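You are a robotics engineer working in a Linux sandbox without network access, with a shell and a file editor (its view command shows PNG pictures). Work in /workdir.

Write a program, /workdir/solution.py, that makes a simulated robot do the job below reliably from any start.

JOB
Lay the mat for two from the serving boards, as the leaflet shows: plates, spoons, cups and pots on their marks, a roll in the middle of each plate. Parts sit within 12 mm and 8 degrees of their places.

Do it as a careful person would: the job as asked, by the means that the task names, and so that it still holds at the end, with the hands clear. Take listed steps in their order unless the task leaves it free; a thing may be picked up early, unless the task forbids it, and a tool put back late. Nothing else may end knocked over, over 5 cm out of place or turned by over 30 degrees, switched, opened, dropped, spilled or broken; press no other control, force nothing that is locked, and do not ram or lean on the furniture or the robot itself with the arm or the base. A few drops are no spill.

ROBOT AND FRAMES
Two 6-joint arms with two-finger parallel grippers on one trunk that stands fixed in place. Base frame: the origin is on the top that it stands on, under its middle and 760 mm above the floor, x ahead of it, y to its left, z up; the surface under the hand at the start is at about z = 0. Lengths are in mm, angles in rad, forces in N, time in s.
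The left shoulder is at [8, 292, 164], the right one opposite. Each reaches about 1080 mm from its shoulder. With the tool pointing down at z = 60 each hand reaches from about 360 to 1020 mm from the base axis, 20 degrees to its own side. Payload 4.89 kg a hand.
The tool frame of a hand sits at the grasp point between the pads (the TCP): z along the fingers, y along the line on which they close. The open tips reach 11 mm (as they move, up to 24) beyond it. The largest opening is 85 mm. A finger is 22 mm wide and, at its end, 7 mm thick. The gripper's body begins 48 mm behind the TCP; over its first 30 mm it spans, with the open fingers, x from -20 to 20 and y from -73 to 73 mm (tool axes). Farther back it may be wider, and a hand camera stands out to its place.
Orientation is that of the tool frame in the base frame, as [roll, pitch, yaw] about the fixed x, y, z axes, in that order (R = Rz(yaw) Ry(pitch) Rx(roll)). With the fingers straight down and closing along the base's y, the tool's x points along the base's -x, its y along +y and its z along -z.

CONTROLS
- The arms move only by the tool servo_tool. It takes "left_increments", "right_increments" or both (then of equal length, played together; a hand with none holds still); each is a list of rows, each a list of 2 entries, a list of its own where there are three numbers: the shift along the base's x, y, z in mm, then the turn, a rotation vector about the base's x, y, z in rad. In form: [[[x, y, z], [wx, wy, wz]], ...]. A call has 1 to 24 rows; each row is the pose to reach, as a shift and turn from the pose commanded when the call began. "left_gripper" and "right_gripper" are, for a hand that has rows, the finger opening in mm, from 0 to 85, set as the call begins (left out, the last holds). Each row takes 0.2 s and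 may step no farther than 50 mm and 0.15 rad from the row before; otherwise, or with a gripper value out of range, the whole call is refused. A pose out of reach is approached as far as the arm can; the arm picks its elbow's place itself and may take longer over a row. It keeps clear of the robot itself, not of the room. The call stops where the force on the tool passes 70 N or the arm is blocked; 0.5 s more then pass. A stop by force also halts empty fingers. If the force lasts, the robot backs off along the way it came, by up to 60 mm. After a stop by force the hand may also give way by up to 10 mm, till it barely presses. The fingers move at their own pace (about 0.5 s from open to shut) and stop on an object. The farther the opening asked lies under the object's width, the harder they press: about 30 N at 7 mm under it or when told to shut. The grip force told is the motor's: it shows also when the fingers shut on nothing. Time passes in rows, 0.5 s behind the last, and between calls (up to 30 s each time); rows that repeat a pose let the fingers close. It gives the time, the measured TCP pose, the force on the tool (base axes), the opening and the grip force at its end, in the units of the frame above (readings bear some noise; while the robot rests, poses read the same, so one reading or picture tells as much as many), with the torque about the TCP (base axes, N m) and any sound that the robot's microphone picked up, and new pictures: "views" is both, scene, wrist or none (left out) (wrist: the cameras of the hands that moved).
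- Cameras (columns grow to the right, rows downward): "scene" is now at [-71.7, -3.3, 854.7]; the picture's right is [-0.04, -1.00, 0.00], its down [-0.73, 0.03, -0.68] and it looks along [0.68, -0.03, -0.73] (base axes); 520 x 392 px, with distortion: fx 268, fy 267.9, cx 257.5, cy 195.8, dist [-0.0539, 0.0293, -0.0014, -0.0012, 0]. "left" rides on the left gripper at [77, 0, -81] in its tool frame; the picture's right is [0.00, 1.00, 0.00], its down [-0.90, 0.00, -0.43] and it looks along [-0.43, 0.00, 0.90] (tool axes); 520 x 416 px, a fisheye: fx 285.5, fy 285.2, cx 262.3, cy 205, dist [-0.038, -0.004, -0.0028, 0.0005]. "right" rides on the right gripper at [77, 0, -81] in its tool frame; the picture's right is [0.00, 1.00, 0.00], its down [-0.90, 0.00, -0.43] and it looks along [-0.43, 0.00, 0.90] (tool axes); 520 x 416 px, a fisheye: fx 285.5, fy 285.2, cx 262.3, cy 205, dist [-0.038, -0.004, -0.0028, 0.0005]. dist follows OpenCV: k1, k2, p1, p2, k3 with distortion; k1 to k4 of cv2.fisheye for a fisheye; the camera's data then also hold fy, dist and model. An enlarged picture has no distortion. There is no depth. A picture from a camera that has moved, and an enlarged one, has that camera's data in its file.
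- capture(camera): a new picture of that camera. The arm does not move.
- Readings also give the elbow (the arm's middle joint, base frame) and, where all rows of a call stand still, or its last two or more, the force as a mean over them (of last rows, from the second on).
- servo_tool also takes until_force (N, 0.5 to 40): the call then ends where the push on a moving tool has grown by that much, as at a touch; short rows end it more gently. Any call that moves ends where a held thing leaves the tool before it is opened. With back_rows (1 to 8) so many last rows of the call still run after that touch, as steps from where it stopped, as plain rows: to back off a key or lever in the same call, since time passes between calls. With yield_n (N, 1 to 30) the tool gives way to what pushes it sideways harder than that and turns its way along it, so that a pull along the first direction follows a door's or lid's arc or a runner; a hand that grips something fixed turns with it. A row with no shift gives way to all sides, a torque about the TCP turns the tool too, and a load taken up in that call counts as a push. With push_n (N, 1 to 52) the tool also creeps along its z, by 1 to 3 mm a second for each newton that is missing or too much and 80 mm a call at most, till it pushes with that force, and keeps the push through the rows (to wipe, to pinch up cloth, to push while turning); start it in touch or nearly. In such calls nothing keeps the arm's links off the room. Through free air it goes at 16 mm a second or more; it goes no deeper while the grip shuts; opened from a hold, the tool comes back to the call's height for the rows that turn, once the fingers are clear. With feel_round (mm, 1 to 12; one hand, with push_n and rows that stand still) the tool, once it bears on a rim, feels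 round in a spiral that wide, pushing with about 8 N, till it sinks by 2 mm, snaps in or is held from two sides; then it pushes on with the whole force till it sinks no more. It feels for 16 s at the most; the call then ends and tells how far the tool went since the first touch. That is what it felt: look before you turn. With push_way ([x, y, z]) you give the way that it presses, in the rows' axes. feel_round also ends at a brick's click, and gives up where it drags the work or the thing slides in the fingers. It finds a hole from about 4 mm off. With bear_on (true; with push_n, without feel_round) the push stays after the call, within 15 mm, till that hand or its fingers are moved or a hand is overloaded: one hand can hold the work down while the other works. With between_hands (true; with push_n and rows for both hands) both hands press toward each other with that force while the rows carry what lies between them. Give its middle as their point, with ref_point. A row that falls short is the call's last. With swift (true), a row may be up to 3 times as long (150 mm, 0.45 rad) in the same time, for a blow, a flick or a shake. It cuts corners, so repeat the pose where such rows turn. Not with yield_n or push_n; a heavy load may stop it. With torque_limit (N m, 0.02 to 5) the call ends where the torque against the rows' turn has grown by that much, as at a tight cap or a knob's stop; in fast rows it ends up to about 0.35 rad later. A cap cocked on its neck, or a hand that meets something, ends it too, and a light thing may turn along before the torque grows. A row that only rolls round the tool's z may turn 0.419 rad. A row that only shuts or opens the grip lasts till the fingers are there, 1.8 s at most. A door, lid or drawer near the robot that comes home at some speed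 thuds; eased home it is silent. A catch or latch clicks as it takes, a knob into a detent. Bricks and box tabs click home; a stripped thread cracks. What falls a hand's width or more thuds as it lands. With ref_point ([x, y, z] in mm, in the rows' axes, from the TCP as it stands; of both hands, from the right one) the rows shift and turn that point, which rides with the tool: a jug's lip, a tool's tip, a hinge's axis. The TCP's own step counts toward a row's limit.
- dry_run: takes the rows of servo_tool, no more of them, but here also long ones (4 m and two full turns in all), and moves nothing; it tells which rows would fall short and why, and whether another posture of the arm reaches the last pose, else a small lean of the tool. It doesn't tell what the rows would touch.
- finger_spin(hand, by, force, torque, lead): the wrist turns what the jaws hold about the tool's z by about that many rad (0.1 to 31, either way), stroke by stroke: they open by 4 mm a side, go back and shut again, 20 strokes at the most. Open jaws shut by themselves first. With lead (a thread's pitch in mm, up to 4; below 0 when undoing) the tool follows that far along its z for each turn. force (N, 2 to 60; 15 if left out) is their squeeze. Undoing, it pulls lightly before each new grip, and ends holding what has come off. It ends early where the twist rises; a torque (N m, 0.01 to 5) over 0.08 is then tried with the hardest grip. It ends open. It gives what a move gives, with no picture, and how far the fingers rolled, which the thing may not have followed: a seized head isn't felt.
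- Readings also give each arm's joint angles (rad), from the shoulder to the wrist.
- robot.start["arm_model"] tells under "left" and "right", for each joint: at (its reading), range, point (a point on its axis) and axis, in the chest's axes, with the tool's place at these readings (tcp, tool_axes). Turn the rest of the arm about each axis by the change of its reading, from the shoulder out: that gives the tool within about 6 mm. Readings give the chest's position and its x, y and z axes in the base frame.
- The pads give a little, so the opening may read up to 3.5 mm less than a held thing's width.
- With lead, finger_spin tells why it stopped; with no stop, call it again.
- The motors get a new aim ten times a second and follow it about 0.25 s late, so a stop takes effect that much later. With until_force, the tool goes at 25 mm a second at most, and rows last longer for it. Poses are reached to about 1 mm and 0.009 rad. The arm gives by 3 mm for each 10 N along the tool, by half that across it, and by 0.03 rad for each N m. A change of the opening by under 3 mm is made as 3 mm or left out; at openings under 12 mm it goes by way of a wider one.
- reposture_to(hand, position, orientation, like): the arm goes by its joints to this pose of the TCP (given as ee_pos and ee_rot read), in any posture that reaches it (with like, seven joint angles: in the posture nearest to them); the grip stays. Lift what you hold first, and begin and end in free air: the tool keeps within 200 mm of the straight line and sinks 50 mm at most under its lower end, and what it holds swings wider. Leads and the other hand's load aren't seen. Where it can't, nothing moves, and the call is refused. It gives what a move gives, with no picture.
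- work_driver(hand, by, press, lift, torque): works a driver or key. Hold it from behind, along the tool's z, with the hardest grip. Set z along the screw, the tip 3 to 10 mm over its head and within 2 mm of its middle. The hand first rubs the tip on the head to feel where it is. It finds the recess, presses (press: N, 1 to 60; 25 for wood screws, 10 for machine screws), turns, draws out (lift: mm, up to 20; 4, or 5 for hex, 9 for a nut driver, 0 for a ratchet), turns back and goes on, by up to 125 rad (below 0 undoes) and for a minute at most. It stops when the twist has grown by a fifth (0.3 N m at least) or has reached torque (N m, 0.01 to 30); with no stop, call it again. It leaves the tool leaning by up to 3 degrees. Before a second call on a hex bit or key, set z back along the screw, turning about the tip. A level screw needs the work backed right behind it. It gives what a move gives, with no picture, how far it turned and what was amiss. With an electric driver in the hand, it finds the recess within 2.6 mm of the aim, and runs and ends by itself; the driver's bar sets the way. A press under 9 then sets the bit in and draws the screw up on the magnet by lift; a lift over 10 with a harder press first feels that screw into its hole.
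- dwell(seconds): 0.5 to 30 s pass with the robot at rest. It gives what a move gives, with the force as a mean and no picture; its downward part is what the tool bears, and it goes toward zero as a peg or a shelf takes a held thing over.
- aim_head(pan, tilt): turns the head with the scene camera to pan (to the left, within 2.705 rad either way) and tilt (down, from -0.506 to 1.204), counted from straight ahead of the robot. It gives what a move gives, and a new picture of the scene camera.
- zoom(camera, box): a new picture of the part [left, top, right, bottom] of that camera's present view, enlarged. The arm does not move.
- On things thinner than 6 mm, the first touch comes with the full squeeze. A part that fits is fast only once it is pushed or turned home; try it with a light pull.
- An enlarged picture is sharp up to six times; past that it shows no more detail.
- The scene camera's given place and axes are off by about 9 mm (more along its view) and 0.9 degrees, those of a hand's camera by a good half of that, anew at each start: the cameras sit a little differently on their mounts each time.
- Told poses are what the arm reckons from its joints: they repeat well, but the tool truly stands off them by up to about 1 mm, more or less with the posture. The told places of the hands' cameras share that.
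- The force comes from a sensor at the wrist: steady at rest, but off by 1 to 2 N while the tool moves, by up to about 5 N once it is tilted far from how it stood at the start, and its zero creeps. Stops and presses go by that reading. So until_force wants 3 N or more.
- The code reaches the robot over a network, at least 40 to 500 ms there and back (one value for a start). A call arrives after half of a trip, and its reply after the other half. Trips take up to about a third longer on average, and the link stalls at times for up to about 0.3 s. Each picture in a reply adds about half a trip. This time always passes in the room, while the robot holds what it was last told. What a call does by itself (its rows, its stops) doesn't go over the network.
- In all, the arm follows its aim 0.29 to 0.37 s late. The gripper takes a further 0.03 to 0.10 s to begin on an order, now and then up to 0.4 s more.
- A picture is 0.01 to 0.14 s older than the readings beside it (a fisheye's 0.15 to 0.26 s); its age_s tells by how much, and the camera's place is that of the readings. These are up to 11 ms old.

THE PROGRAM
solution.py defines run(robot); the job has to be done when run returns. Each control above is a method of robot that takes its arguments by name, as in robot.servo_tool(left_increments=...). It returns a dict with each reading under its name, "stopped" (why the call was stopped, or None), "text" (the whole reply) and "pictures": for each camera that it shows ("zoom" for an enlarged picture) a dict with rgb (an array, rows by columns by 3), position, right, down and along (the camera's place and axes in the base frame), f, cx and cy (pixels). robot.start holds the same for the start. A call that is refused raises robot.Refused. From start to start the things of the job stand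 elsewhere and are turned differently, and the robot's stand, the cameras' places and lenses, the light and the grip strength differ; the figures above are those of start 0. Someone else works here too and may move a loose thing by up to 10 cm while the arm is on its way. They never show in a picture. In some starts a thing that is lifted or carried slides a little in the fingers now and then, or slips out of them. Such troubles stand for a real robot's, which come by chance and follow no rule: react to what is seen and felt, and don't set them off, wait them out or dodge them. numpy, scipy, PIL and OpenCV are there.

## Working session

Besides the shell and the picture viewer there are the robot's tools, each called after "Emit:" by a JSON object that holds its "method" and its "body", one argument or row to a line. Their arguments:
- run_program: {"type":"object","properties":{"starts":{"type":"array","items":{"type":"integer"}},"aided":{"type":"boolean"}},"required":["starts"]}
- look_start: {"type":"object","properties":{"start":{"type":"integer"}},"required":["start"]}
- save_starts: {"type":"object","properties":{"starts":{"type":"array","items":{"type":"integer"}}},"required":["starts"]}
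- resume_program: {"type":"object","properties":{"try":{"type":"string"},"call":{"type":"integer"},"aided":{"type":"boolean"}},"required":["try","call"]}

Start 0 reads:
clock: 0.0
left_ee_pos: [555.6, 73.7, 314.3]
left_ee_rot: [3.142, 0.0, 3.14]
left_force: [0.0, 0.0, 0.0]
left_wrist_torque: [0.0, 0.0, 0.0]
left_width: 85.2
left_finger_force: 0.1
left_joint angles: [0.386, 0.232, 0.0, 1.393, 1.625, 1.571, 0.386]
left_elbow: [148.2, 376.8, 577.9]
right_ee_pos: [541.7, -473.1, 238.8]
right_ee_rot: [3.14, 0.0, 3.14]
right_force: [0.0, 0.0, 0.0]
right_wrist_torque: [0.0, 0.0, 0.0]
right_width: 85.2
right_finger_force: 0.0
right_joint angles: [-0.391, -0.026, 0.0, 1.876, 1.85, 1.569, -0.389]
right_elbow: [52.3, -408.9, 589.0]
chest position: [0.0, -0.0, 164.1]
chest axes: [[1.0, -0.0002, 0.0], [0.0002, 1.0, 0.0], [0.0, 0.0, 1.0]]
head pan, tilt: [-0.037, 0.822]
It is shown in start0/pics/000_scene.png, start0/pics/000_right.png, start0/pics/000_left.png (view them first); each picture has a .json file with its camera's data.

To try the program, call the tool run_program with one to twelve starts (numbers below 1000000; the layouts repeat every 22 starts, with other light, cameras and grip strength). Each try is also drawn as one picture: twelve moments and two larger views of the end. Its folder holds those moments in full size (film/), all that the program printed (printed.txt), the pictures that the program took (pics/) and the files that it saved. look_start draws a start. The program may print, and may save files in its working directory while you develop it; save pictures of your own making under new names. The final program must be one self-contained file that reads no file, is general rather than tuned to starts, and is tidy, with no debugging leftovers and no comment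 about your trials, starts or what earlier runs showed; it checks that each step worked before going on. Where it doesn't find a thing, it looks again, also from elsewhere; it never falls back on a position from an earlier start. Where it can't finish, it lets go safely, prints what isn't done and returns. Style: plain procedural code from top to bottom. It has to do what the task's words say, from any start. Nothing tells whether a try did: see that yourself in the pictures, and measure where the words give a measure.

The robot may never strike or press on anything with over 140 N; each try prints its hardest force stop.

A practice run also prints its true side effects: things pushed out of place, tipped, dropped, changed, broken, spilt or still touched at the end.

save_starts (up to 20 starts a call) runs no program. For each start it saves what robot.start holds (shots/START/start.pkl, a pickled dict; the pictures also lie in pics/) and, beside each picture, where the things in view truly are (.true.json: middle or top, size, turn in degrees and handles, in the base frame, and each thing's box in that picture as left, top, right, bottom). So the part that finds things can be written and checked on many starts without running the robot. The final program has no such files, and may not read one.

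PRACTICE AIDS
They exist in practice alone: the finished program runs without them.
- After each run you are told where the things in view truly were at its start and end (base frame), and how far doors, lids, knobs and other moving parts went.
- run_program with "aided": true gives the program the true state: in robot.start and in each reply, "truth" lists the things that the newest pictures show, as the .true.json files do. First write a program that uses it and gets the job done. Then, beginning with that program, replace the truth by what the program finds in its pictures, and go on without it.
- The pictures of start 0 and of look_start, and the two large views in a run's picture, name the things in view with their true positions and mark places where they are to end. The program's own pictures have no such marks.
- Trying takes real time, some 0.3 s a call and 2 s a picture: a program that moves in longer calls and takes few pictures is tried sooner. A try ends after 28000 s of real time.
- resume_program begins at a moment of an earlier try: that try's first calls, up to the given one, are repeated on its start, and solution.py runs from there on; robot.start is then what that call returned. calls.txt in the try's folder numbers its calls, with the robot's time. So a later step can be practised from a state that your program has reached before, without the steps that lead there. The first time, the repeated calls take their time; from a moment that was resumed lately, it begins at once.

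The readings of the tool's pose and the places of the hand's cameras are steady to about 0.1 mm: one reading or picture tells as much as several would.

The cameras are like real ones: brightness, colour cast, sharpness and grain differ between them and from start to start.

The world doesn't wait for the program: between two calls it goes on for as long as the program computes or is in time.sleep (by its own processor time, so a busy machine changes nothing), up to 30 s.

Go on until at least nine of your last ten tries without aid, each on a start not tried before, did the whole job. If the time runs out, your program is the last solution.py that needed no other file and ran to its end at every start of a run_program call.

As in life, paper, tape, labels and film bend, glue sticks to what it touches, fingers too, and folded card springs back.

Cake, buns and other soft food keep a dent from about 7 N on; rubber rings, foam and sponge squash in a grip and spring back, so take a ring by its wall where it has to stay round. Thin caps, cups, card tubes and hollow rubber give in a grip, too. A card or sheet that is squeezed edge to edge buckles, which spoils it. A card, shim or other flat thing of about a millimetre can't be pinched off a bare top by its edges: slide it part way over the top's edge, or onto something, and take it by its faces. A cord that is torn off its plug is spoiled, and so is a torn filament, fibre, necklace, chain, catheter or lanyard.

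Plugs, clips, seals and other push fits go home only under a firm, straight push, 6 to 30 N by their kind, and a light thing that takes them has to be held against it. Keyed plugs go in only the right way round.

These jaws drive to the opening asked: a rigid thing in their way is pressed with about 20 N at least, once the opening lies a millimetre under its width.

```bash
cd /workdir; ls -laR . | head -50; cat start0/pics/*.json; nproc; free -g; python3 -c "import cv2, scipy, numpy; print(cv2.__version__, scipy.__version__, numpy.__version__)"
```

```text
.:
total 16
drwxr-xr-x  4 agent agent 4096 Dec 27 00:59 .
drwxr-xr-x 22 root  root  4096 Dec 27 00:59 ..
drwxr-xr-x  2 agent agent 4096 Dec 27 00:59 pics
drwxr-xr-x  3 agent agent 4096 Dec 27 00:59 start0

./pics:
total 8
drwxr-xr-x 2 agent agent 4096 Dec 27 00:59 .
drwxr-xr-x 4 agent agent 4096 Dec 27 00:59 ..

./start0:
total 12
drwxr-xr-x 3 agent agent 4096 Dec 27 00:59 .
drwxr-xr-x 4 agent agent 4096 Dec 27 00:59 ..
drwxr-xr-x 2 agent agent 4096 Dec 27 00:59 pics

./start0/pics:
total 964
drwxr-xr-x 2 agent agent   4096 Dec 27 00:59 .
drwxr-xr-x 3 agent agent   4096 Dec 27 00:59 ..
-rw-r--r-- 1 agent agent    264 Jan  1  1970 000_left.json
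-rw-r--r-- 1 agent agent 340869 Jan  1  1970 000_left.png
-rw-r--r-- 1 agent agent    269 Jan  1  1970 000_right.json
-rw-r--r-- 1 agent agent 322408 Jan  1  1970 000_right.png
-rw-r--r-- 1 agent agent    274 Jan  1  1970 000_scene.json
-rw-r--r-- 1 agent agent 297626 Jan  1  1970 000_scene.png
{"position": [478.8, 74.2, 395.3], "right": [0.0011, 1.0, 0.0], "down": [0.9028, -0.001, 0.4301], "along": [0.4301, -0.0005, -0.9028], "f": 285.5, "cx": 262.3, "cy": 205.0, "fy": 285.2, "dist": [-0.038, -0.004, -0.0028, 0.0005], "model": "fisheye", "age_s": 0.224}{"position": [464.3, -472.4, 320.7], "right": [0.0012, 1.0, 0.0011], "down": [0.9025, -0.0016, 0.4306], "along": [0.4306, 0.0005, -0.9025], "f": 285.5, "cx": 262.3, "cy": 205.0, "fy": 285.2, "dist": [-0.038, -0.004, -0.0028, 0.0005], "model": "fisheye", "age_s": 0.217}{"position": [-71.7, -3.3, 854.7], "right": [-0.0376, -0.9993, 0.0], "down": [-0.732, 0.0275, -0.6807], "along": [0.6803, -0.0256, -0.7325], "f": 268.0, "cx": 257.5, "cy": 195.8, "fy": 267.9, "dist": [-0.0539, 0.0293, -0.0014, -0.0012, 0], "model": "radial", "age_s": 0.025}2
               total        used        free      shared  buff/cache   available
Mem:               3           0           3           0           0           3
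Swap:              0           0           0
4.12.0 1.16.1 2.3.5
```

View /workdir/start0/pics/000_scene.png

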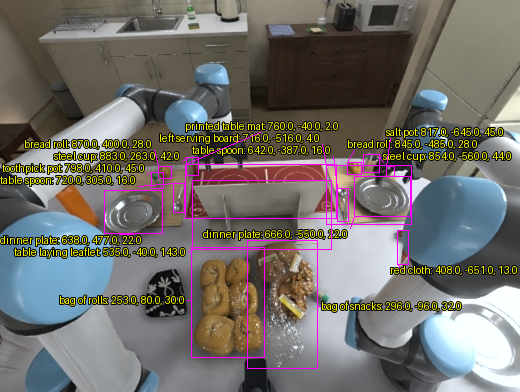

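View /workdir/start0/pics/000_right.png

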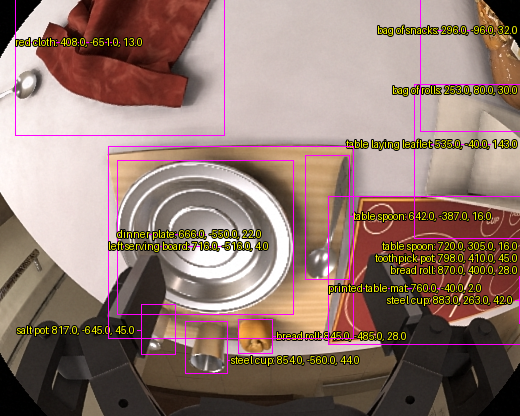

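View /workdir/start0/pics/000_left.png

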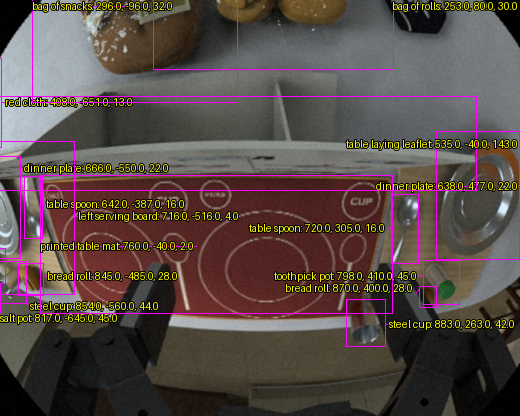

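Emit:
{"method": "save_starts", "body": {
  "starts": [0,1,2,3,4,5,6,7,8,9,10,11]
}}

```text
shots/0: start.pkl, pics/000_scene.true.json, pics/000_right.true.json, pics/000_left.true.json
start 1: the simulator could not run this start; take another
shots/2: start.pkl, pics/000_scene.true.json, pics/000_right.true.json, pics/000_left.true.json
start 3: the simulator could not run this start; take another
start 4: the simulator could not run this start; take another
shots/5: start.pkl, pics/000_scene.true.json, pics/000_right.true.json, pics/000_left.true.json
shots/6: start.pkl, pics/000_scene.true.json, pics/000_right.true.json, pics/000_left.true.json
shots/7: start.pkl, pics/000_scene.true.json, pics/000_right.true.json, pics/000_left.true.json
shots/8: start.pkl, pics/000_scene.true.json, pics/000_right.true.json, pics/000_left.true.json
shots/9: start.pkl, pics/000_scene.true.json, pics/000_right.true.json, pics/000_left.true.json
shots/10: start.pkl, pics/000_scene.true.json, pics/000_right.true.json, pics/000_left.true.json
shots/11: start.pkl, pics/000_scene.true.json, pics/000_right.true.json, pics/000_left.true.json
```

Emit:
{"method": "look_start", "body": {
  "start": 1
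}}

```text
start 1: the simulator could not run this start; take another
```

```bash
cd /workdir; ls shots/0 shots/0/pics; for c in scene left right; do echo $c; cat shots/0/pics/000_$c.true.json; echo; done; python3 -c "
import pickle
d=pickle.load(open('shots/0/start.pkl','rb'))
for k,v in d.items():
    if k=='pictures':
        for c,p in v.items(): print(c,{a:(b if a!='rgb' else b.shape) for a,b in p.items()})
    else: print(k,repr(v))
"
```

```text
shots/0:
pics
start.pkl

shots/0/pics:
000_left.json
000_left.png
000_left.true.json
000_right.json
000_right.png
000_right.true.json
000_scene.json
000_scene.png
000_scene.true.json
scene
{"time_s": 0.0, "things": [{"name": "dinner plate", "centre": [666.0, -550.0, 22.0], "size": [230.0, 230.0, 27.0], "yaw": 90.0, "tilt": 0, "foot_top_z": [8.0, 35.0], "box": [354, 176, 410, 216]}, {"name": "table spoon", "centre": [642.0, -387.0, 16.0], "size": [174.0, 40.0, 17.0], "yaw": -7.0, "tilt": 0, "foot_top_z": [7.0, 25.0], "box": [337, 188, 348, 221]}, {"name": "steel cup", "centre": [854.0, -560.0, 44.0], "size": [56.0, 55.0, 72.0], "yaw": 164.0, "tilt": 0, "foot_top_z": [8.0, 80.0], "box": [363, 154, 379, 172]}, {"name": "bread roll", "centre": [845.0, -485.0, 28.0], "size": [71.0, 54.0, 41.0], "yaw": -180.0, "tilt": 0, "foot_top_z": [8.0, 49.0], "box": [347, 162, 361, 174]}, {"name": "salt pot", "centre": [817.0, -645.0, 45.0], "size": [36.0, 36.0, 74.0], "yaw": 102.0, "tilt": 0, "foot_top_z": [8.0, 82.0], "box": [386, 166, 394, 176]}, {"name": "dinner plate", "centre": [638.0, 477.0, 22.0], "size": [230.0, 230.0, 27.0], "yaw": 178.0, "tilt": 0, "foot_top_z": [8.0, 35.0], "box": [104, 190, 162, 233]}, {"name": "table spoon", "centre": [720.0, 305.0, 16.0], "size": [174.0, 40.0, 17.0], "yaw": 180.0, "tilt": 0, "foot_top_z":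 [7.0, 25.0], "box": [173, 183, 184, 212]}, {"name": "steel cup", "centre": [883.0, 263.0, 42.0], "size": [56.0, 55.0, 72.0], "yaw": -164.0, "tilt": 7, "foot_top_z": [2.0, 82.0], "box": [186, 157, 198, 175]}, {"name": "bread roll", "centre": [870.0, 400.0, 28.0], "size": [71.0, 54.0, 41.0], "yaw": 180.0, "tilt": 0, "foot_top_z": [8.0, 49.0], "box": [158, 166, 171, 178]}, {"name": "toothpick pot", "centre": [798.0, 410.0, 45.0], "size": [36.0, 36.0, 74.0], "yaw": 174.0, "tilt": 0, "foot_top_z": [8.0, 82.0], "box": [151, 172, 163, 188]}, {"name": "table laying leaflet", "centre": [535.0, -40.0, 143.0], "size": [420.0, 145.0, 287.0], "yaw": 90.0, "tilt": 0, "foot_top_z": [0.0, 287.0], "box": [192, 180, 331, 249]}, {"name": "left serving board", "centre": [716.0, -516.0, 4.0], "size": [300.0, 340.0, 8.0], "yaw": 90.0, "tilt": 0, "foot_top_z": [0.0, 8.0], "box": [326, 165, 411, 224]}, {"name": "red cloth", "centre": [408.0, -651.0, 13.0], "corners": [[496.0, -563.0, 5.0], [357.0, -520.0, 3.0], [351.0, -742.0, 23.0], [386.0, -776.0, 12.0]], "top_z": 42.0, "own_corners": [[357.0, -520.0, 3.0], [330.0, -669.0, 6.0], [351.0, -742.0, 23.0], [466.0, -549.0, 21.0]], "lies_open": 0.51, "box": [397, 230, 408, 264]}, {"name": "printed table mat", "centre": [760.0, -40.0, 2.0], "size": [620.0, 300.0, 4.0], "yaw": 90.0, "tilt": 0, "foot_top_z": [0.0, 4.0], "box": [185, 164, 336, 218]}, {"name": "bag of snacks", "centre": [296.0, -96.0, 32.0], "corners": [[445.0, -148.0, 21.0], [433.0, -20.0, 31.0], [75.0, -66.0, 12.0], [97.0, -122.0, 10.0]], "top_z": 82.0, "box": [247, 240, 317, 368]}, {"name": "bag of rolls", "centre": [253.0, 80.0, 30.0], "corners": [[386.0, 13.0, 31.0], [385.0, 171.0, 33.0], [121.0, 159.0, 25.0], [121.0, -21.0, 26.0]], "top_z": 70.0, "box": [191, 247, 264, 357]}]}
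left
{"time_s": 0.0, "things": [{"name": "dinner plate", "centre": [666.0, -550.0, 22.0], "size": [230.0, 230.0, 27.0], "yaw": 90.0, "tilt": 0, "foot_top_z": [8.0, 35.0], "box": [-30, 156, 20, 258]}, {"name": "table spoon", "centre": [642.0, -387.0, 16.0], "size": [174.0, 40.0, 17.0], "yaw": -7.0, "tilt": 0, "foot_top_z": [7.0, 25.0], "box": [24, 176, 42, 238]}, {"name": "steel cup", "centre": [854.0, -560.0, 44.0], "size": [56.0, 55.0, 72.0], "yaw": 164.0, "tilt": 0, "foot_top_z": [8.0, 80.0], "box": [-5, 261, 26, 303]}, {"name": "bread roll", "centre": [845.0, -485.0, 28.0], "size": [71.0, 54.0, 41.0], "yaw": -180.0, "tilt": 0, "foot_top_z": [8.0, 49.0], "box": [18, 263, 43, 295]}, {"name": "salt pot", "centre": [817.0, -645.0, 45.0], "size": [36.0, 36.0, 74.0], "yaw": 102.0, "tilt": 0, "foot_top_z": [8.0, 82.0], "box": [-21, 248, 5, 283]}, {"name": "dinner plate", "centre": [638.0, 477.0, 22.0], "size": [230.0, 230.0, 27.0], "yaw": 178.0, "tilt": 0, "foot_top_z": [8.0, 35.0], "box": [436, 131, 519, 259]}, {"name": "table spoon", "centre": [720.0, 305.0, 16.0], "size": [174.0, 40.0, 17.0], "yaw": 180.0, "tilt": 0, "foot_top_z": [7.0, 25.0], "box": [391, 194, 418, 263]}, {"name": "steel cup", "centre": [883.0, 263.0, 42.0], "size": [56.0, 55.0, 72.0], "yaw": -164.0, "tilt": 7, "foot_top_z": [2.0, 82.0], "box": [346, 299, 385, 346]}, {"name": "bread roll", "centre": [870.0, 400.0, 28.0], "size": [71.0, 54.0, 41.0], "yaw": 180.0, "tilt": 0, "foot_top_z": [8.0, 49.0], "box": [419, 286, 436, 307]}, {"name": "toothpick pot", "centre": [798.0, 410.0, 45.0], "size": [36.0, 36.0, 74.0], "yaw": 174.0, "tilt": 0, "foot_top_z": [8.0, 82.0], "box": [423, 260, 459, 304]}, {"name": "table laying leaflet", "centre": [535.0, -40.0, 143.0], "size": [420.0, 145.0, 287.0], "yaw": 90.0, "tilt":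 0, "foot_top_z": [0.0, 287.0], "box": [-42, 96, 476, 190]}, {"name": "left serving board", "centre": [716.0, -516.0, 4.0], "size": [300.0, 340.0, 8.0], "yaw": 90.0, "tilt": 0, "foot_top_z": [0.0, 8.0], "box": [-32, 141, 74, 294]}, {"name": "red cloth", "centre": [408.0, -651.0, 13.0], "corners": [[496.0, -563.0, 5.0], [357.0, -520.0, 3.0], [351.0, -742.0, 23.0], [386.0, -776.0, 12.0]], "top_z": 42.0, "own_corners": [[357.0, -520.0, 3.0], [330.0, -669.0, 6.0], [351.0, -742.0, 23.0], [466.0, -549.0, 21.0]], "lies_open": 0.51, "box": [-38, 58, 1, 147]}, {"name": "printed table mat", "centre": [760.0, -40.0, 2.0], "size": [620.0, 300.0, 4.0], "yaw": 90.0, "tilt": 0, "foot_top_z": [0.0, 4.0], "box": [40, 175, 392, 313]}, {"name": "bag of snacks", "centre": [296.0, -96.0, 32.0], "corners": [[445.0, -148.0, 21.0], [433.0, -20.0, 31.0], [75.0, -66.0, 12.0], [97.0, -122.0, 10.0]], "top_z": 82.0, "box": [32, -98, 237, 102]}, {"name": "bag of rolls", "centre": [253.0, 80.0, 30.0], "corners": [[386.0, 13.0, 31.0], [385.0, 171.0, 33.0], [121.0, 159.0, 25.0], [121.0, -21.0, 26.0]], "top_z": 70.0, "box": [153, -94, 393, 69]}]}
right
{"time_s": 0.0, "things": [{"name": "dinner plate", "centre": [666.0, -550.0, 22.0], "size": [230.0, 230.0, 27.0], "yaw": 90.0, "tilt": 0, "foot_top_z": [8.0, 35.0], "box": [117, 160, 293, 314]}, {"name": "table spoon", "centre": [642.0, -387.0, 16.0], "size": [174.0, 40.0, 17.0], "yaw": -7.0, "tilt": 0, "foot_top_z": [7.0, 25.0], "box": [305, 155, 349, 279]}, {"name": "steel cup", "centre": [854.0, -560.0, 44.0], "size": [56.0, 55.0, 72.0], "yaw": 164.0, "tilt": 0, "foot_top_z": [8.0, 80.0], "box": [185, 321, 227, 373]}, {"name": "bread roll", "centre": [845.0, -485.0, 28.0], "size": [71.0, 54.0, 41.0], "yaw": -180.0, "tilt": 0, "foot_top_z": [8.0, 49.0],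 "box": [238, 319, 272, 353]}, {"name": "salt pot", "centre": [817.0, -645.0, 45.0], "size": [36.0, 36.0, 74.0], "yaw": 102.0, "tilt": 0, "foot_top_z": [8.0, 82.0], "box": [141, 304, 175, 354]}, {"name": "dinner plate", "centre": [638.0, 477.0, 22.0], "size": [230.0, 230.0, 27.0], "yaw": 178.0, "tilt": 0, "foot_top_z": [8.0, 35.0]}, {"name": "table spoon", "centre": [720.0, 305.0, 16.0], "size": [174.0, 40.0, 17.0], "yaw": 180.0, "tilt": 0, "foot_top_z": [7.0, 25.0], "box": [547, 223, 566, 267]}, {"name": "steel cup", "centre": [883.0, 263.0, 42.0], "size": [56.0, 55.0, 72.0], "yaw": -164.0, "tilt": 7, "foot_top_z": [2.0, 82.0], "box": [519, 276, 552, 323]}, {"name": "bread roll", "centre": [870.0, 400.0, 28.0], "size": [71.0, 54.0, 41.0], "yaw": 180.0, "tilt": 0, "foot_top_z": [8.0, 49.0], "box": [544, 268, 562, 295]}, {"name": "toothpick pot", "centre": [798.0, 410.0, 45.0], "size": [36.0, 36.0, 74.0], "yaw": 174.0, "tilt": 0, "foot_top_z": [8.0, 82.0], "box": [557, 253, 564, 269]}, {"name": "table laying leaflet", "centre": [535.0, -40.0, 143.0], "size": [420.0, 145.0, 287.0], "yaw": 90.0, "tilt": 0, "foot_top_z": [0.0, 287.0], "box": [414, 84, 566, 238]}, {"name": "left serving board", "centre": [716.0, -516.0, 4.0], "size": [300.0, 340.0, 8.0], "yaw": 90.0, "tilt": 0, "foot_top_z": [0.0, 8.0], "box": [108, 146, 353, 338]}, {"name": "red cloth", "centre": [408.0, -651.0, 13.0], "corners": [[496.0, -563.0, 5.0], [357.0, -520.0, 3.0], [351.0, -742.0, 23.0], [386.0, -776.0, 12.0]], "top_z": 42.0, "own_corners": [[357.0, -520.0, 3.0], [330.0, -669.0, 6.0], [351.0, -742.0, 23.0], [466.0, -549.0, 21.0]], "lies_open": 0.51, "box": [15, -49, 224, 135]}, {"name": "printed table mat", "centre": [760.0, -40.0, 2.0], "size": [620.0, 300.0, 4.0], "yaw": 90.0, "tilt": 0, "foot_top_z":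 [0.0, 4.0], "box": [328, 196, 560, 344]}, {"name": "bag of snacks", "centre": [296.0, -96.0, 32.0], "corners": [[445.0, -148.0, 21.0], [433.0, -20.0, 31.0], [75.0, -66.0, 12.0], [97.0, -122.0, 10.0]], "top_z": 82.0, "box": [420, -69, 560, 131]}, {"name": "bag of rolls", "centre": [253.0, 80.0, 30.0], "corners": [[386.0, 13.0, 31.0], [385.0, 171.0, 33.0], [121.0, 159.0, 25.0], [121.0, -21.0, 26.0]], "top_z": 70.0, "box": [546, 83, 552, 96]}]}
stopped None
text 'clock: 0.0\nleft_ee_pos: [555.6, 73.7, 314.3]\nleft_ee_rot: [3.142, 0.0, 3.14]\nleft_force: [0.0, 0.0, 0.0]\nleft_wrist_torque: [0.0, 0.0, 0.0]\nleft_width: 85.2\nleft_finger_force: 0.1\nleft_joint angles: [0.386, 0.232, 0.0, 1.393, 1.625, 1.571, 0.386]\nleft_elbow: [148.2, 376.8, 577.9]\nright_ee_pos: [541.7, -473.1, 238.8]\nright_ee_rot: [3.14, 0.0, 3.14]\nright_force: [0.0, 0.0, 0.0]\nright_wrist_torque: [0.0, 0.0, 0.0]\nright_width: 85.2\nright_finger_force: 0.0\nright_joint angles: [-0.391, -0.026, 0.0, 1.876, 1.85, 1.569, -0.389]\nright_elbow: [52.3, -408.9, 589.0]\nchest position: [0.0, -0.0, 164.1]\nchest axes: [[1.0, -0.0002, 0.0], [0.0002, 1.0, 0.0], [0.0, 0.0, 1.0]]\nhead pan, tilt: [-0.037, 0.822]'
clock 0.0
left_ee_pos [555.6, 73.7, 314.3]
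left_ee_rot [3.142, 0.0, 3.14]
left_force [0.0, 0.0, 0.0]
left_wrist_torque [0.0, 0.0, 0.0]
left_width 85.2
left_finger_force 0.1
left_joint angles [0.386, 0.232, 0.0, 1.393, 1.625, 1.571, 0.386]
left_elbow [148.2, 376.8, 577.9]
right_ee_pos [541.7, -473.1, 238.8]
right_ee_rot [3.14, 0.0, 3.14]
right_force [0.0, 0.0, 0.0]
right_wrist_torque [0.0, 0.0, 0.0]
right_width 85.2
right_finger_force 0.0
right_joint angles [-0.391, -0.026, 0.0, 1.876, 1.85, 1.569, -0.389]
right_elbow [52.3, -408.9, 589.0]
chest position [0.0, -0.0, 164.1]
chest axes [[1.0, -0.0002, 0.0], [0.0002, 1.0, 0.0], [0.0, 0.0, 1.0]]
head pan, tilt [-0.037, 0.822]
scene {'position': array([-71.7,  -3.3, 854.7]), 'right': array([-0.0376, -0.9993,  0.    ]), 'down': array([-0.732 ,  0.0275, -0.6807]), 'along': array([ 0.6803, -0.0256, -0.7325]), 'f': 268.0, 'cx': 257.5, 'cy': 195.8, 'fy': 267.9, 'dist': array([-0.0539,  0.0293, -0.0014, -0.0012,  0.    ]), 'model': 'radial', 'age_s': 0.025, 'rgb': (392, 520, 3)}
right {'position': array([ 464.3, -472.4,  320.7]), 'right': array([0.0012, 1.    , 0.0011]), 'down': array([ 0.9025, -0.0016,  0.4306]), 'along': array([ 4.306e-01,  5.000e-04, -9.025e-01]), 'f': 285.5, 'cx': 262.3, 'cy': 205.0, 'fy': 285.2, 'dist': array([-0.038 , -0.004 , -0.0028,  0.0005]), 'model': 'fisheye', 'age_s': 0.217, 'rgb': (416, 520, 3)}
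left {'position': array([478.8,  74.2, 395.3]), 'right': array([0.0011, 1.    , 0.    ]), 'down': array([ 0.9028, -0.001 ,  0.4301]), 'along': array([ 4.301e-01, -5.000e-04, -9.028e-01]), 'f': 285.5, 'cx': 262.3, 'cy': 205.0, 'fy': 285.2, 'dist': array([-0.038 , -0.004 , -0.0028,  0.0005]), 'model': 'fisheye', 'age_s': 0.224, 'rgb': (416, 520, 3)}
arm_model {'left': {'at': [0.38642, 0.233, 0.0, 1.39225, 1.6256, 1.57097, 0.38554], 'range': [[-2.96706, 2.96706], [-1.65806, 1.95477], [0.0, 0.0], [0.03491, 2.86234], [-1.15192, 4.76475], [-2.96706, 2.96706], [-3.05433, 3.05433]], 'point': [[60.0, 420.0, 0.0], [8.0, 292.2, 0.0], [8.0, 292.2, 0.0], [148.2, 376.5, 413.6], [510.8, 229.0, 392.2], [462.9, 111.4, 392.2], [555.6, 73.7, 292.3]], 'axis': [[0.0, 0.0, -1.0], [0.3769, 0.9263, 0.0], [0.0, 0.0, 0.0], [0.3769, 0.9263, 0.0], [-0.3769, -0.9263, 0.0], [0.9263, -0.3769, 0.0004], [-0.0004, -0.0001, 1.0]], 'slides': [False, False, False, False, False, False, False], 'tcp': [555.6, 73.7, 150.2], 'tool_axes': [[-1.0, 0.0008, -0.0004], [0.0008, 1.0, 0.0001], [0.0004, 0.0001, -1.0]]}, 'right': {'at': [-0.39043, -0.02688, 0.0, 1.87675, 1.85022, 1.56957, -0.38903], 'range': [[-2.96706, 2.96706], [-1.65806, 1.95477], [0.0, 0.0], [0.03491, 2.86234], [-1.15192, 4.76475], [-2.96706, 2.96706], [-3.05433, 3.05433]], 'point': [[60.0, -420.0, 0.0], [112.5, -292.4, 0.0], [112.5, -292.4, 0.0], [52.1, -409.2, 424.9], [400.6, -552.6, 316.9], [448.9, -435.2, 316.9], [541.5, -473.1, 216.9]], 'axis': [[0.0, 0.0, 1.0], [0.3806, 0.9247, 0.0], [0.0, 0.0, 0.0], [0.3806, 0.9247, 0.0], [-0.3806, -0.9247, 0.0], [-0.9247, 0.3806, -0.0002], [0.0006, 0.001, -1.0]], 'slides': [False, False, False, False, False, False, False], 'tcp': [541.5, -473.0, 74.8], 'tool_axes': [[-1.0, 0.0014, -0.0006], [0.0014, 1.0, 0.001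], [0.0006, 0.001, -1.0]]}}
```

Emit:
{"method": "save_starts", "body": {
  "starts": [12,13,14,15,16,17,18,19,20,21,22,23,25,26]
}}

```text
shots/12: start.pkl, pics/000_scene.true.json, pics/000_right.true.json, pics/000_left.true.json
shots/13: start.pkl, pics/000_scene.true.json, pics/000_right.true.json, pics/000_left.true.json
shots/14: start.pkl, pics/000_scene.true.json, pics/000_right.true.json, pics/000_left.true.json
shots/15: start.pkl, pics/000_scene.true.json, pics/000_right.true.json, pics/000_left.true.json
shots/16: start.pkl, pics/000_scene.true.json, pics/000_right.true.json, pics/000_left.true.json
shots/17: start.pkl, pics/000_scene.true.json, pics/000_right.true.json, pics/000_left.true.json
shots/18: start.pkl, pics/000_scene.true.json, pics/000_right.true.json, pics/000_left.true.json
shots/19: start.pkl, pics/000_scene.true.json, pics/000_right.true.json, pics/000_left.true.json
shots/20: start.pkl, pics/000_scene.true.json, pics/000_right.true.json, pics/000_left.true.json
shots/21: start.pkl, pics/000_scene.true.json, pics/000_right.true.json, pics/000_left.true.json
shots/22: start.pkl, pics/000_scene.true.json, pics/000_right.true.json, pics/000_left.true.json
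start 23: the simulator could not run this start; take another
start 25: the simulator could not run this start; take another
shots/26: start.pkl, pics/000_scene.true.json, pics/000_right.true.json, pics/000_left.true.json
```

Emit:
{"method": "look_start", "body": {
  "start": 2
}}

```text
clock: 0.0
left_ee_pos: [641.5, 92.0, 281.9]
left_ee_rot: [3.142, 0.002, 3.142]
left_force: [0.0, 0.0, 0.0]
left_wrist_torque: [0.0, 0.0, 0.0]
left_width: 85.1
left_finger_force: 0.1
left_joint angles: [0.312, 0.393, 0.0, 1.26, 1.655, 1.571, 0.312]
left_elbow: [213.0, 363.0, 557.2]
right_ee_pos: [484.3, -370.0, 258.1]
right_ee_rot: [-3.141, 0.0, -3.142]
right_force: [0.0, 0.0, 0.0]
right_wrist_torque: [0.0, 0.0, 0.0]
right_width: 85.1
right_finger_force: 0.1
right_joint angles: [-0.202, -0.185, 0.0, 1.963, 1.78, 1.571, -0.201]
right_elbow: [-14.9, -398.0, 582.0]
chest position: [0.1, 0.1, 164.0]
chest axes: [[1.0, 0.0, 0.0], [0.0, 1.0, 0.0], [0.0, 0.0, 1.0]]
head pan, tilt: [-0.021, 0.646]
pictures: runs/004_start2/pics/000_scene.png, runs/004_start2/pics/000_right.png, runs/004_start2/pics/000_left.png
```

```bash
cd /workdir; cat > summ.py <<'E'
import json,glob,pickle,os,sys
for s in sorted(int(x) for x in os.listdir('shots')):
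    if not os.path.exists(f'shots/{s}/start.pkl'): continue
    d=pickle.load(open(f'shots/{s}/start.pkl','rb'))
    print('=== ',s,d['left_ee_pos'],d['right_ee_pos'],d['head pan, tilt'],d['pictures']['scene']['position'], d['chest position'])
    seen=set()
    for c in ['scene','left','right']:
        t=json.load(open(f'shots/{s}/pics/000_{c}.true.json'))
        for th in t['things']:
            k=(th['name'],tuple(th['centre']))
            if k in seen: continue
            seen.add(k)
    for k in sorted(seen):
        for c in ['scene','left','right']:
            t=json.load(open(f'shots/{s}/pics/000_{c}.true.json'))
            m=[th for th in t['things'] if (th['name'],tuple(th['centre']))==k]
            if m:
                th=m[0]
                print('  ',th['name'],[int(v) for v in th['centre']],[int(v) for v in th.get('size',[])],th.get('yaw'),th.get('tilt'),th.get('foot_top_z'))
                break
E
python3 summ.py > summ.txt; wc summ.txt; head -120 summ.txt
```

```text
  353  4283 23195 summ.txt
===  0 [555.6, 73.7, 314.3] [541.7, -473.1, 238.8] [-0.037, 0.822] [-71.7  -3.3 854.7] [0.0, -0.0, 164.1]
   bag of rolls [253, 80, 30] [] None None None
   bag of snacks [296, -96, 32] [] None None None
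   bread roll [845, -485, 28] [71, 54, 41] -180.0 0 [8.0, 49.0]
   bread roll [870, 400, 28] [71, 54, 41] 180.0 0 [8.0, 49.0]
   dinner plate [638, 477, 22] [230, 230, 27] 178.0 0 [8.0, 35.0]
   dinner plate [666, -550, 22] [230, 230, 27] 90.0 0 [8.0, 35.0]
   left serving board [716, -516, 4] [300, 340, 8] 90.0 0 [0.0, 8.0]
   printed table mat [760, -40, 2] [620, 300, 4] 90.0 0 [0.0, 4.0]
   red cloth [408, -651, 13] [] None None None
   salt pot [817, -645, 45] [36, 36, 74] 102.0 0 [8.0, 82.0]
   steel cup [854, -560, 44] [56, 55, 72] 164.0 0 [8.0, 80.0]
   steel cup [883, 263, 42] [56, 55, 72] -164.0 7 [2.0, 82.0]
   table laying leaflet [535, -40, 143] [420, 145, 287] 90.0 0 [0.0, 287.0]
   table spoon [642, -387, 16] [174, 40, 17] -7.0 0 [7.0, 25.0]
   table spoon [720, 305, 16] [174, 40, 17] 180.0 0 [7.0, 25.0]
   toothpick pot [798, 410, 45] [36, 36, 74] 174.0 0 [8.0, 82.0]
===  2 [641.5, 92.0, 281.9] [484.3, -370.0, 258.1] [-0.021, 0.646] [-62.9  -2.  871. ] [0.1, 0.1, 164.0]
   bread roll [870, 400, 28] [71, 54, 41] -180.0 0 [8.0, 49.0]
   bread roll [881, -511, 26] [71, 54, 41] 97.0 21 [-5.0, 57.0]
   dinner plate [650, -559, 22] [230, 230, 27] 89.0 0 [8.0, 35.0]
   dinner plate [690, 463, 22] [230, 230, 27] 90.0 0 [8.0, 35.0]
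   left serving board [701, -527, 4] [300, 340, 8] 89.0 0 [0.0, 8.0]
   lid [249, -226, 11] [22, 22, 18] -44.0 89 [-5.0, 27.0]
   printed table mat [760, -40, 2] [620, 300, 4] 90.0 0 [0.0, 4.0]
   red cloth [408, -651, 13] [] None None None
   salt pot [796, -398, 45] [36, 36, 74] 110.0 0 [8.0, 82.0]
   steel cup [810, -650, 44] [56, 55, 72] -2.0 0 [8.0, 80.0]
   steel cup [886, 298, 44] [56, 55, 72] 113.0 0 [8.0, 80.0]
   table laying leaflet [535, -40, 143] [420, 145, 287] 90.0 0 [0.0, 287.0]
   table spoon [688, -343, 11] [174, 40, 17] -4.0 0 [2.0, 20.0]
   table spoon [722, 278, 14] [174, 40, 17] 9.0 1 [4.0, 24.0]
   toothpick pot [852, 465, 45] [36, 36, 74] -64.0 0 [8.0, 82.0]
   toothpick tube [263, -211, 11] [21, 21, 50] -44.0 89 [-4.0, 26.0]
===  5 [573.9, 170.6, 335.2] [561.9, -315.4, 310.0] [0.017, 0.703] [-65.4   1.7 865.6] [0.2, -0.0, 163.9]
   bag of snacks [296, -96, 32] [] None None None
   bread roll [882, -514, 28] [71, 54, 41] -70.0 0 [8.0, 49.0]
   bread roll [894, 413, 28] [71, 54, 41] 138.0 0 [8.0, 49.0]
   dinner plate [646, -544, 22] [230, 230, 27] -87.0 0 [8.0, 35.0]
   dinner plate [669, 461, 22] [230, 230, 27] 3.0 0 [8.0, 35.0]
   left serving board [725, -510, 4] [300, 340, 8] 90.0 0 [0.0, 8.0]
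   lid [249, -226, 11] [22, 22, 18] -44.0 89 [-5.0, 27.0]
   printed table mat [760, -40, 2] [620, 300, 4] 90.0 0 [0.0, 4.0]
   salt pot [847, -606, 45] [36, 36, 74] -81.0 0 [8.0, 82.0]
   steel cup [829, -376, 44] [56, 55, 72] -138.0 0 [8.0, 80.0]
   steel cup [894, 267, 43] [56, 55, 72] 179.0 8 [3.0, 82.0]
   table laying leaflet [535, -40, 143] [420, 145, 287] 90.0 0 [0.0, 287.0]
   table spoon [691, -337, 14] [174, 40, 17] -41.0 1 [4.0, 24.0]
   table spoon [720, 305, 16] [174, 40, 17] 180.0 0 [7.0, 25.0]
   toothpick pot [862, 534, 45] [36, 36, 74] -93.0 0 [8.0, 82.0]
   toothpick tube [263, -211, 11] [21, 21, 50] -44.0 89 [-4.0, 26.0]
===  6 [553.8, 89.1, 291.2] [674.0, -388.6, 254.2] [-0.136, 0.846] [-74.  -11.7 852.6] [0.1, -0.1, 164.1]
   bag of rolls [253, 80, 30] [] None None None
   bag of snacks [296, -96, 32] [] None None None
   bread roll [855, -480, 28] [71, 54, 41] 180.0 0 [8.0, 49.0]
   bread roll [889, 369, 28] [71, 54, 41] -140.0 0 [8.0, 49.0]
   dinner plate [675, -543, 22] [230, 230, 27] 90.0 0 [8.0, 35.0]
   dinner plate [690, 463, 22] [230, 230, 27] 90.0 0 [8.0, 35.0]
   left serving board [725, -510, 4] [300, 340, 8] 90.0 0 [0.0, 8.0]
   pot holder [292, 287, 9] [] None None None
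   printed table mat [760, -40, 2] [620, 300, 4] 90.0 0 [0.0, 4.0]
   salt pot [892, -584, 45] [36, 36, 74] 75.0 0 [8.0, 82.0]
   steel cup [847, 272, 43] [56, 55, 72] 77.0 12 [1.0, 85.0]
   steel cup [877, -349, 43] [56, 55, 72] -83.0 9 [2.0, 84.0]
   table laying leaflet [535, -40, 143] [420, 145, 287] 90.0 0 [0.0, 287.0]
   table spoon [618, 274, 13] [174, 40, 17] 14.0 3 [0.0, 25.0]
   table spoon [705, -385, 16] [174, 40, 17] 180.0 0 [7.0, 25.0]
   toothpick pot [876, 555, 45] [36, 36, 74] 65.0 0 [8.0, 82.0]
===  7 [640.0, 99.0, 262.3] [624.7, -376.5, 317.1] [-0.162, 1.007] [-83.2 -12.5 837.1] [0.1, 0.1, 164.0]
   bread roll [855, -480, 28] [71, 54, 41] 180.0 0 [8.0, 49.0]
   bread roll [919, 434, 27] [71, 54, 41] 13.0 16 [-4.0, 57.0]
   dinner plate [675, -543, 22] [230, 230, 27] 90.0 0 [8.0, 35.0]
   dinner plate [690, 463, 22] [230, 230, 27] 90.0 0 [8.0, 35.0]
   left serving board [725, -510, 4] [300, 340, 8] 90.0 0 [0.0, 8.0]
   printed table mat [760, -40, 2] [620, 300, 4] 90.0 0 [0.0, 4.0]
   right serving board [740, 430, 4] [300, 340, 8] 90.0 0 [0.0, 8.0]
   salt pot [850, -546, 45] [36, 36, 74] 175.0 0 [8.0, 82.0]
   steel cup [883, -368, 44] [56, 55, 72] -157.0 0 [8.0, 80.0]
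   steel cup [906, 308, 44] [56, 55, 72] -113.0 0 [8.0, 80.0]
   table laying leaflet [535, -40, 143] [420, 145, 287] 90.0 0 [0.0, 287.0]
   table spoon [720, 305, 16] [174, 40, 17] 180.0 0 [7.0, 25.0]
   table spoon [724, -324, 14] [174, 40, 17] -68.0 1 [4.0, 24.0]
   toothpick pot [860, 515, 45] [36, 36, 74] 53.0 0 [8.0, 82.0]
===  8 [558.7, 52.0, 295.5] [480.1, -409.4, 290.7] [-0.152, 0.782] [-70.5 -13.6 858.3] [0.0, -0.1, 164.1]
   bag of rolls [253, -20, 30] [] None None None
   bag of snacks [296, -196, 32] [] None None None
   bread roll [850, -731, 28] [71, 54, 41] 89.0 0 [8.0, 49.0]
   bread roll [866, 347, 28] [71, 54, 41] -16.0 0 [8.0, 49.0]
   dinner plate [675, -643, 22] [230, 230, 27] 90.0 0 [8.0, 35.0]
   dinner plate [690, 363, 22] [230, 230, 27] 90.0 0 [8.0, 35.0]
   lid [249, -326, 11] [22, 22, 18] -44.0 89 [-5.0, 27.0]
   printed table mat [760, -140, 2] [620, 300, 4] 90.0 0 [0.0, 4.0]
   salt pot [887, -653, 45] [36, 36, 74] -98.0 0 [8.0, 82.0]
   steel cup [853, -478, 44] [56, 55, 72] -171.0 0 [8.0, 80.0]
   steel cup [893, 201, 44] [56, 55, 72] -180.0 0 [8.0, 80.0]
   table laying leaflet [535, -140, 143] [420, 145, 287] 90.0 0 [0.0, 287.0]
   table spoon [705, -485, 16] [174, 40, 17] 180.0 0 [7.0, 25.0]
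   table spoon [705, 196, 16] [174, 40, 17] -5.0 0 [7.0, 25.0]
   toothpick pot [858, 472, 45] [36, 36, 74] -11.0 0 [8.0, 82.0]
   toothpick tube [263, -311, 11] [21, 21, 50] -44.0 89 [-4.0, 26.0]
===  9 [553.6, 89.6, 297.3] [580.2, -476.6, 274.5] [-0.093, 0.866] [-74.7  -8.  851. ] [-0.1, -0.2, 164.1]
   bag of rolls [253, 80, 30] [] None None None
   bag of snacks [296, -96, 32] [] None None None
   bread roll [866, -481, 28] [71, 54, 41] 2.0 0 [8.0, 49.0]
   bread roll [920, 400, 26] [71, 54, 41] -86.0 21 [-4.0, 56.0]
   dinner plate [650, -627, 22] [230, 230, 27] -175.0 0 [8.0, 35.0]
   dinner plate [690, 463, 22] [230, 230, 27] 90.0 0 [8.0, 35.0]
   left serving board [725, -510, 4] [300, 340, 8] 90.0 0 [0.0, 8.0]
   printed table mat [760, -40, 2] [620, 300, 4] 90.0 0 [0.0, 4.0]
   red cloth [408, -651, 13] [] None None None
   salt pot [886, -604, 45] [36, 36, 74] 113.0 0 [8.0, 82.0]
   steel cup [880, 293, 44] [56, 55, 72] 178.0 0 [8.0, 80.0]
   steel cup [884, -366, 44] [56, 55, 72] 127.0 0 [8.0, 80.0]
   table laying leaflet [535, -40, 143] [420, 145, 287] 90.0 0 [0.0, 287.0]
   table spoon [704, -354, 14] [174, 40, 17] -7.0 1 [4.0, 24.0]
   table spoon [718, 276, 13] [174, 40, 17] -17.0 2 [2.0, 25.0]
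   toothpick pot [870, 480, 45] [36, 36, 74] 90.0 0 [8.0, 82.0]
===  10 [544.8, 134.1, 281.9] [386.1, -672.3, 345.6] [-0.058, 0.812] [-71.3  -5.1 855.7] [0.1, 0.1, 163.9]
   bag of rolls [253, 80, 30] [] None None None
   bread roll [806, 505, 28] [71, 54, 41] -27.0 0 [8.0, 49.0]
```

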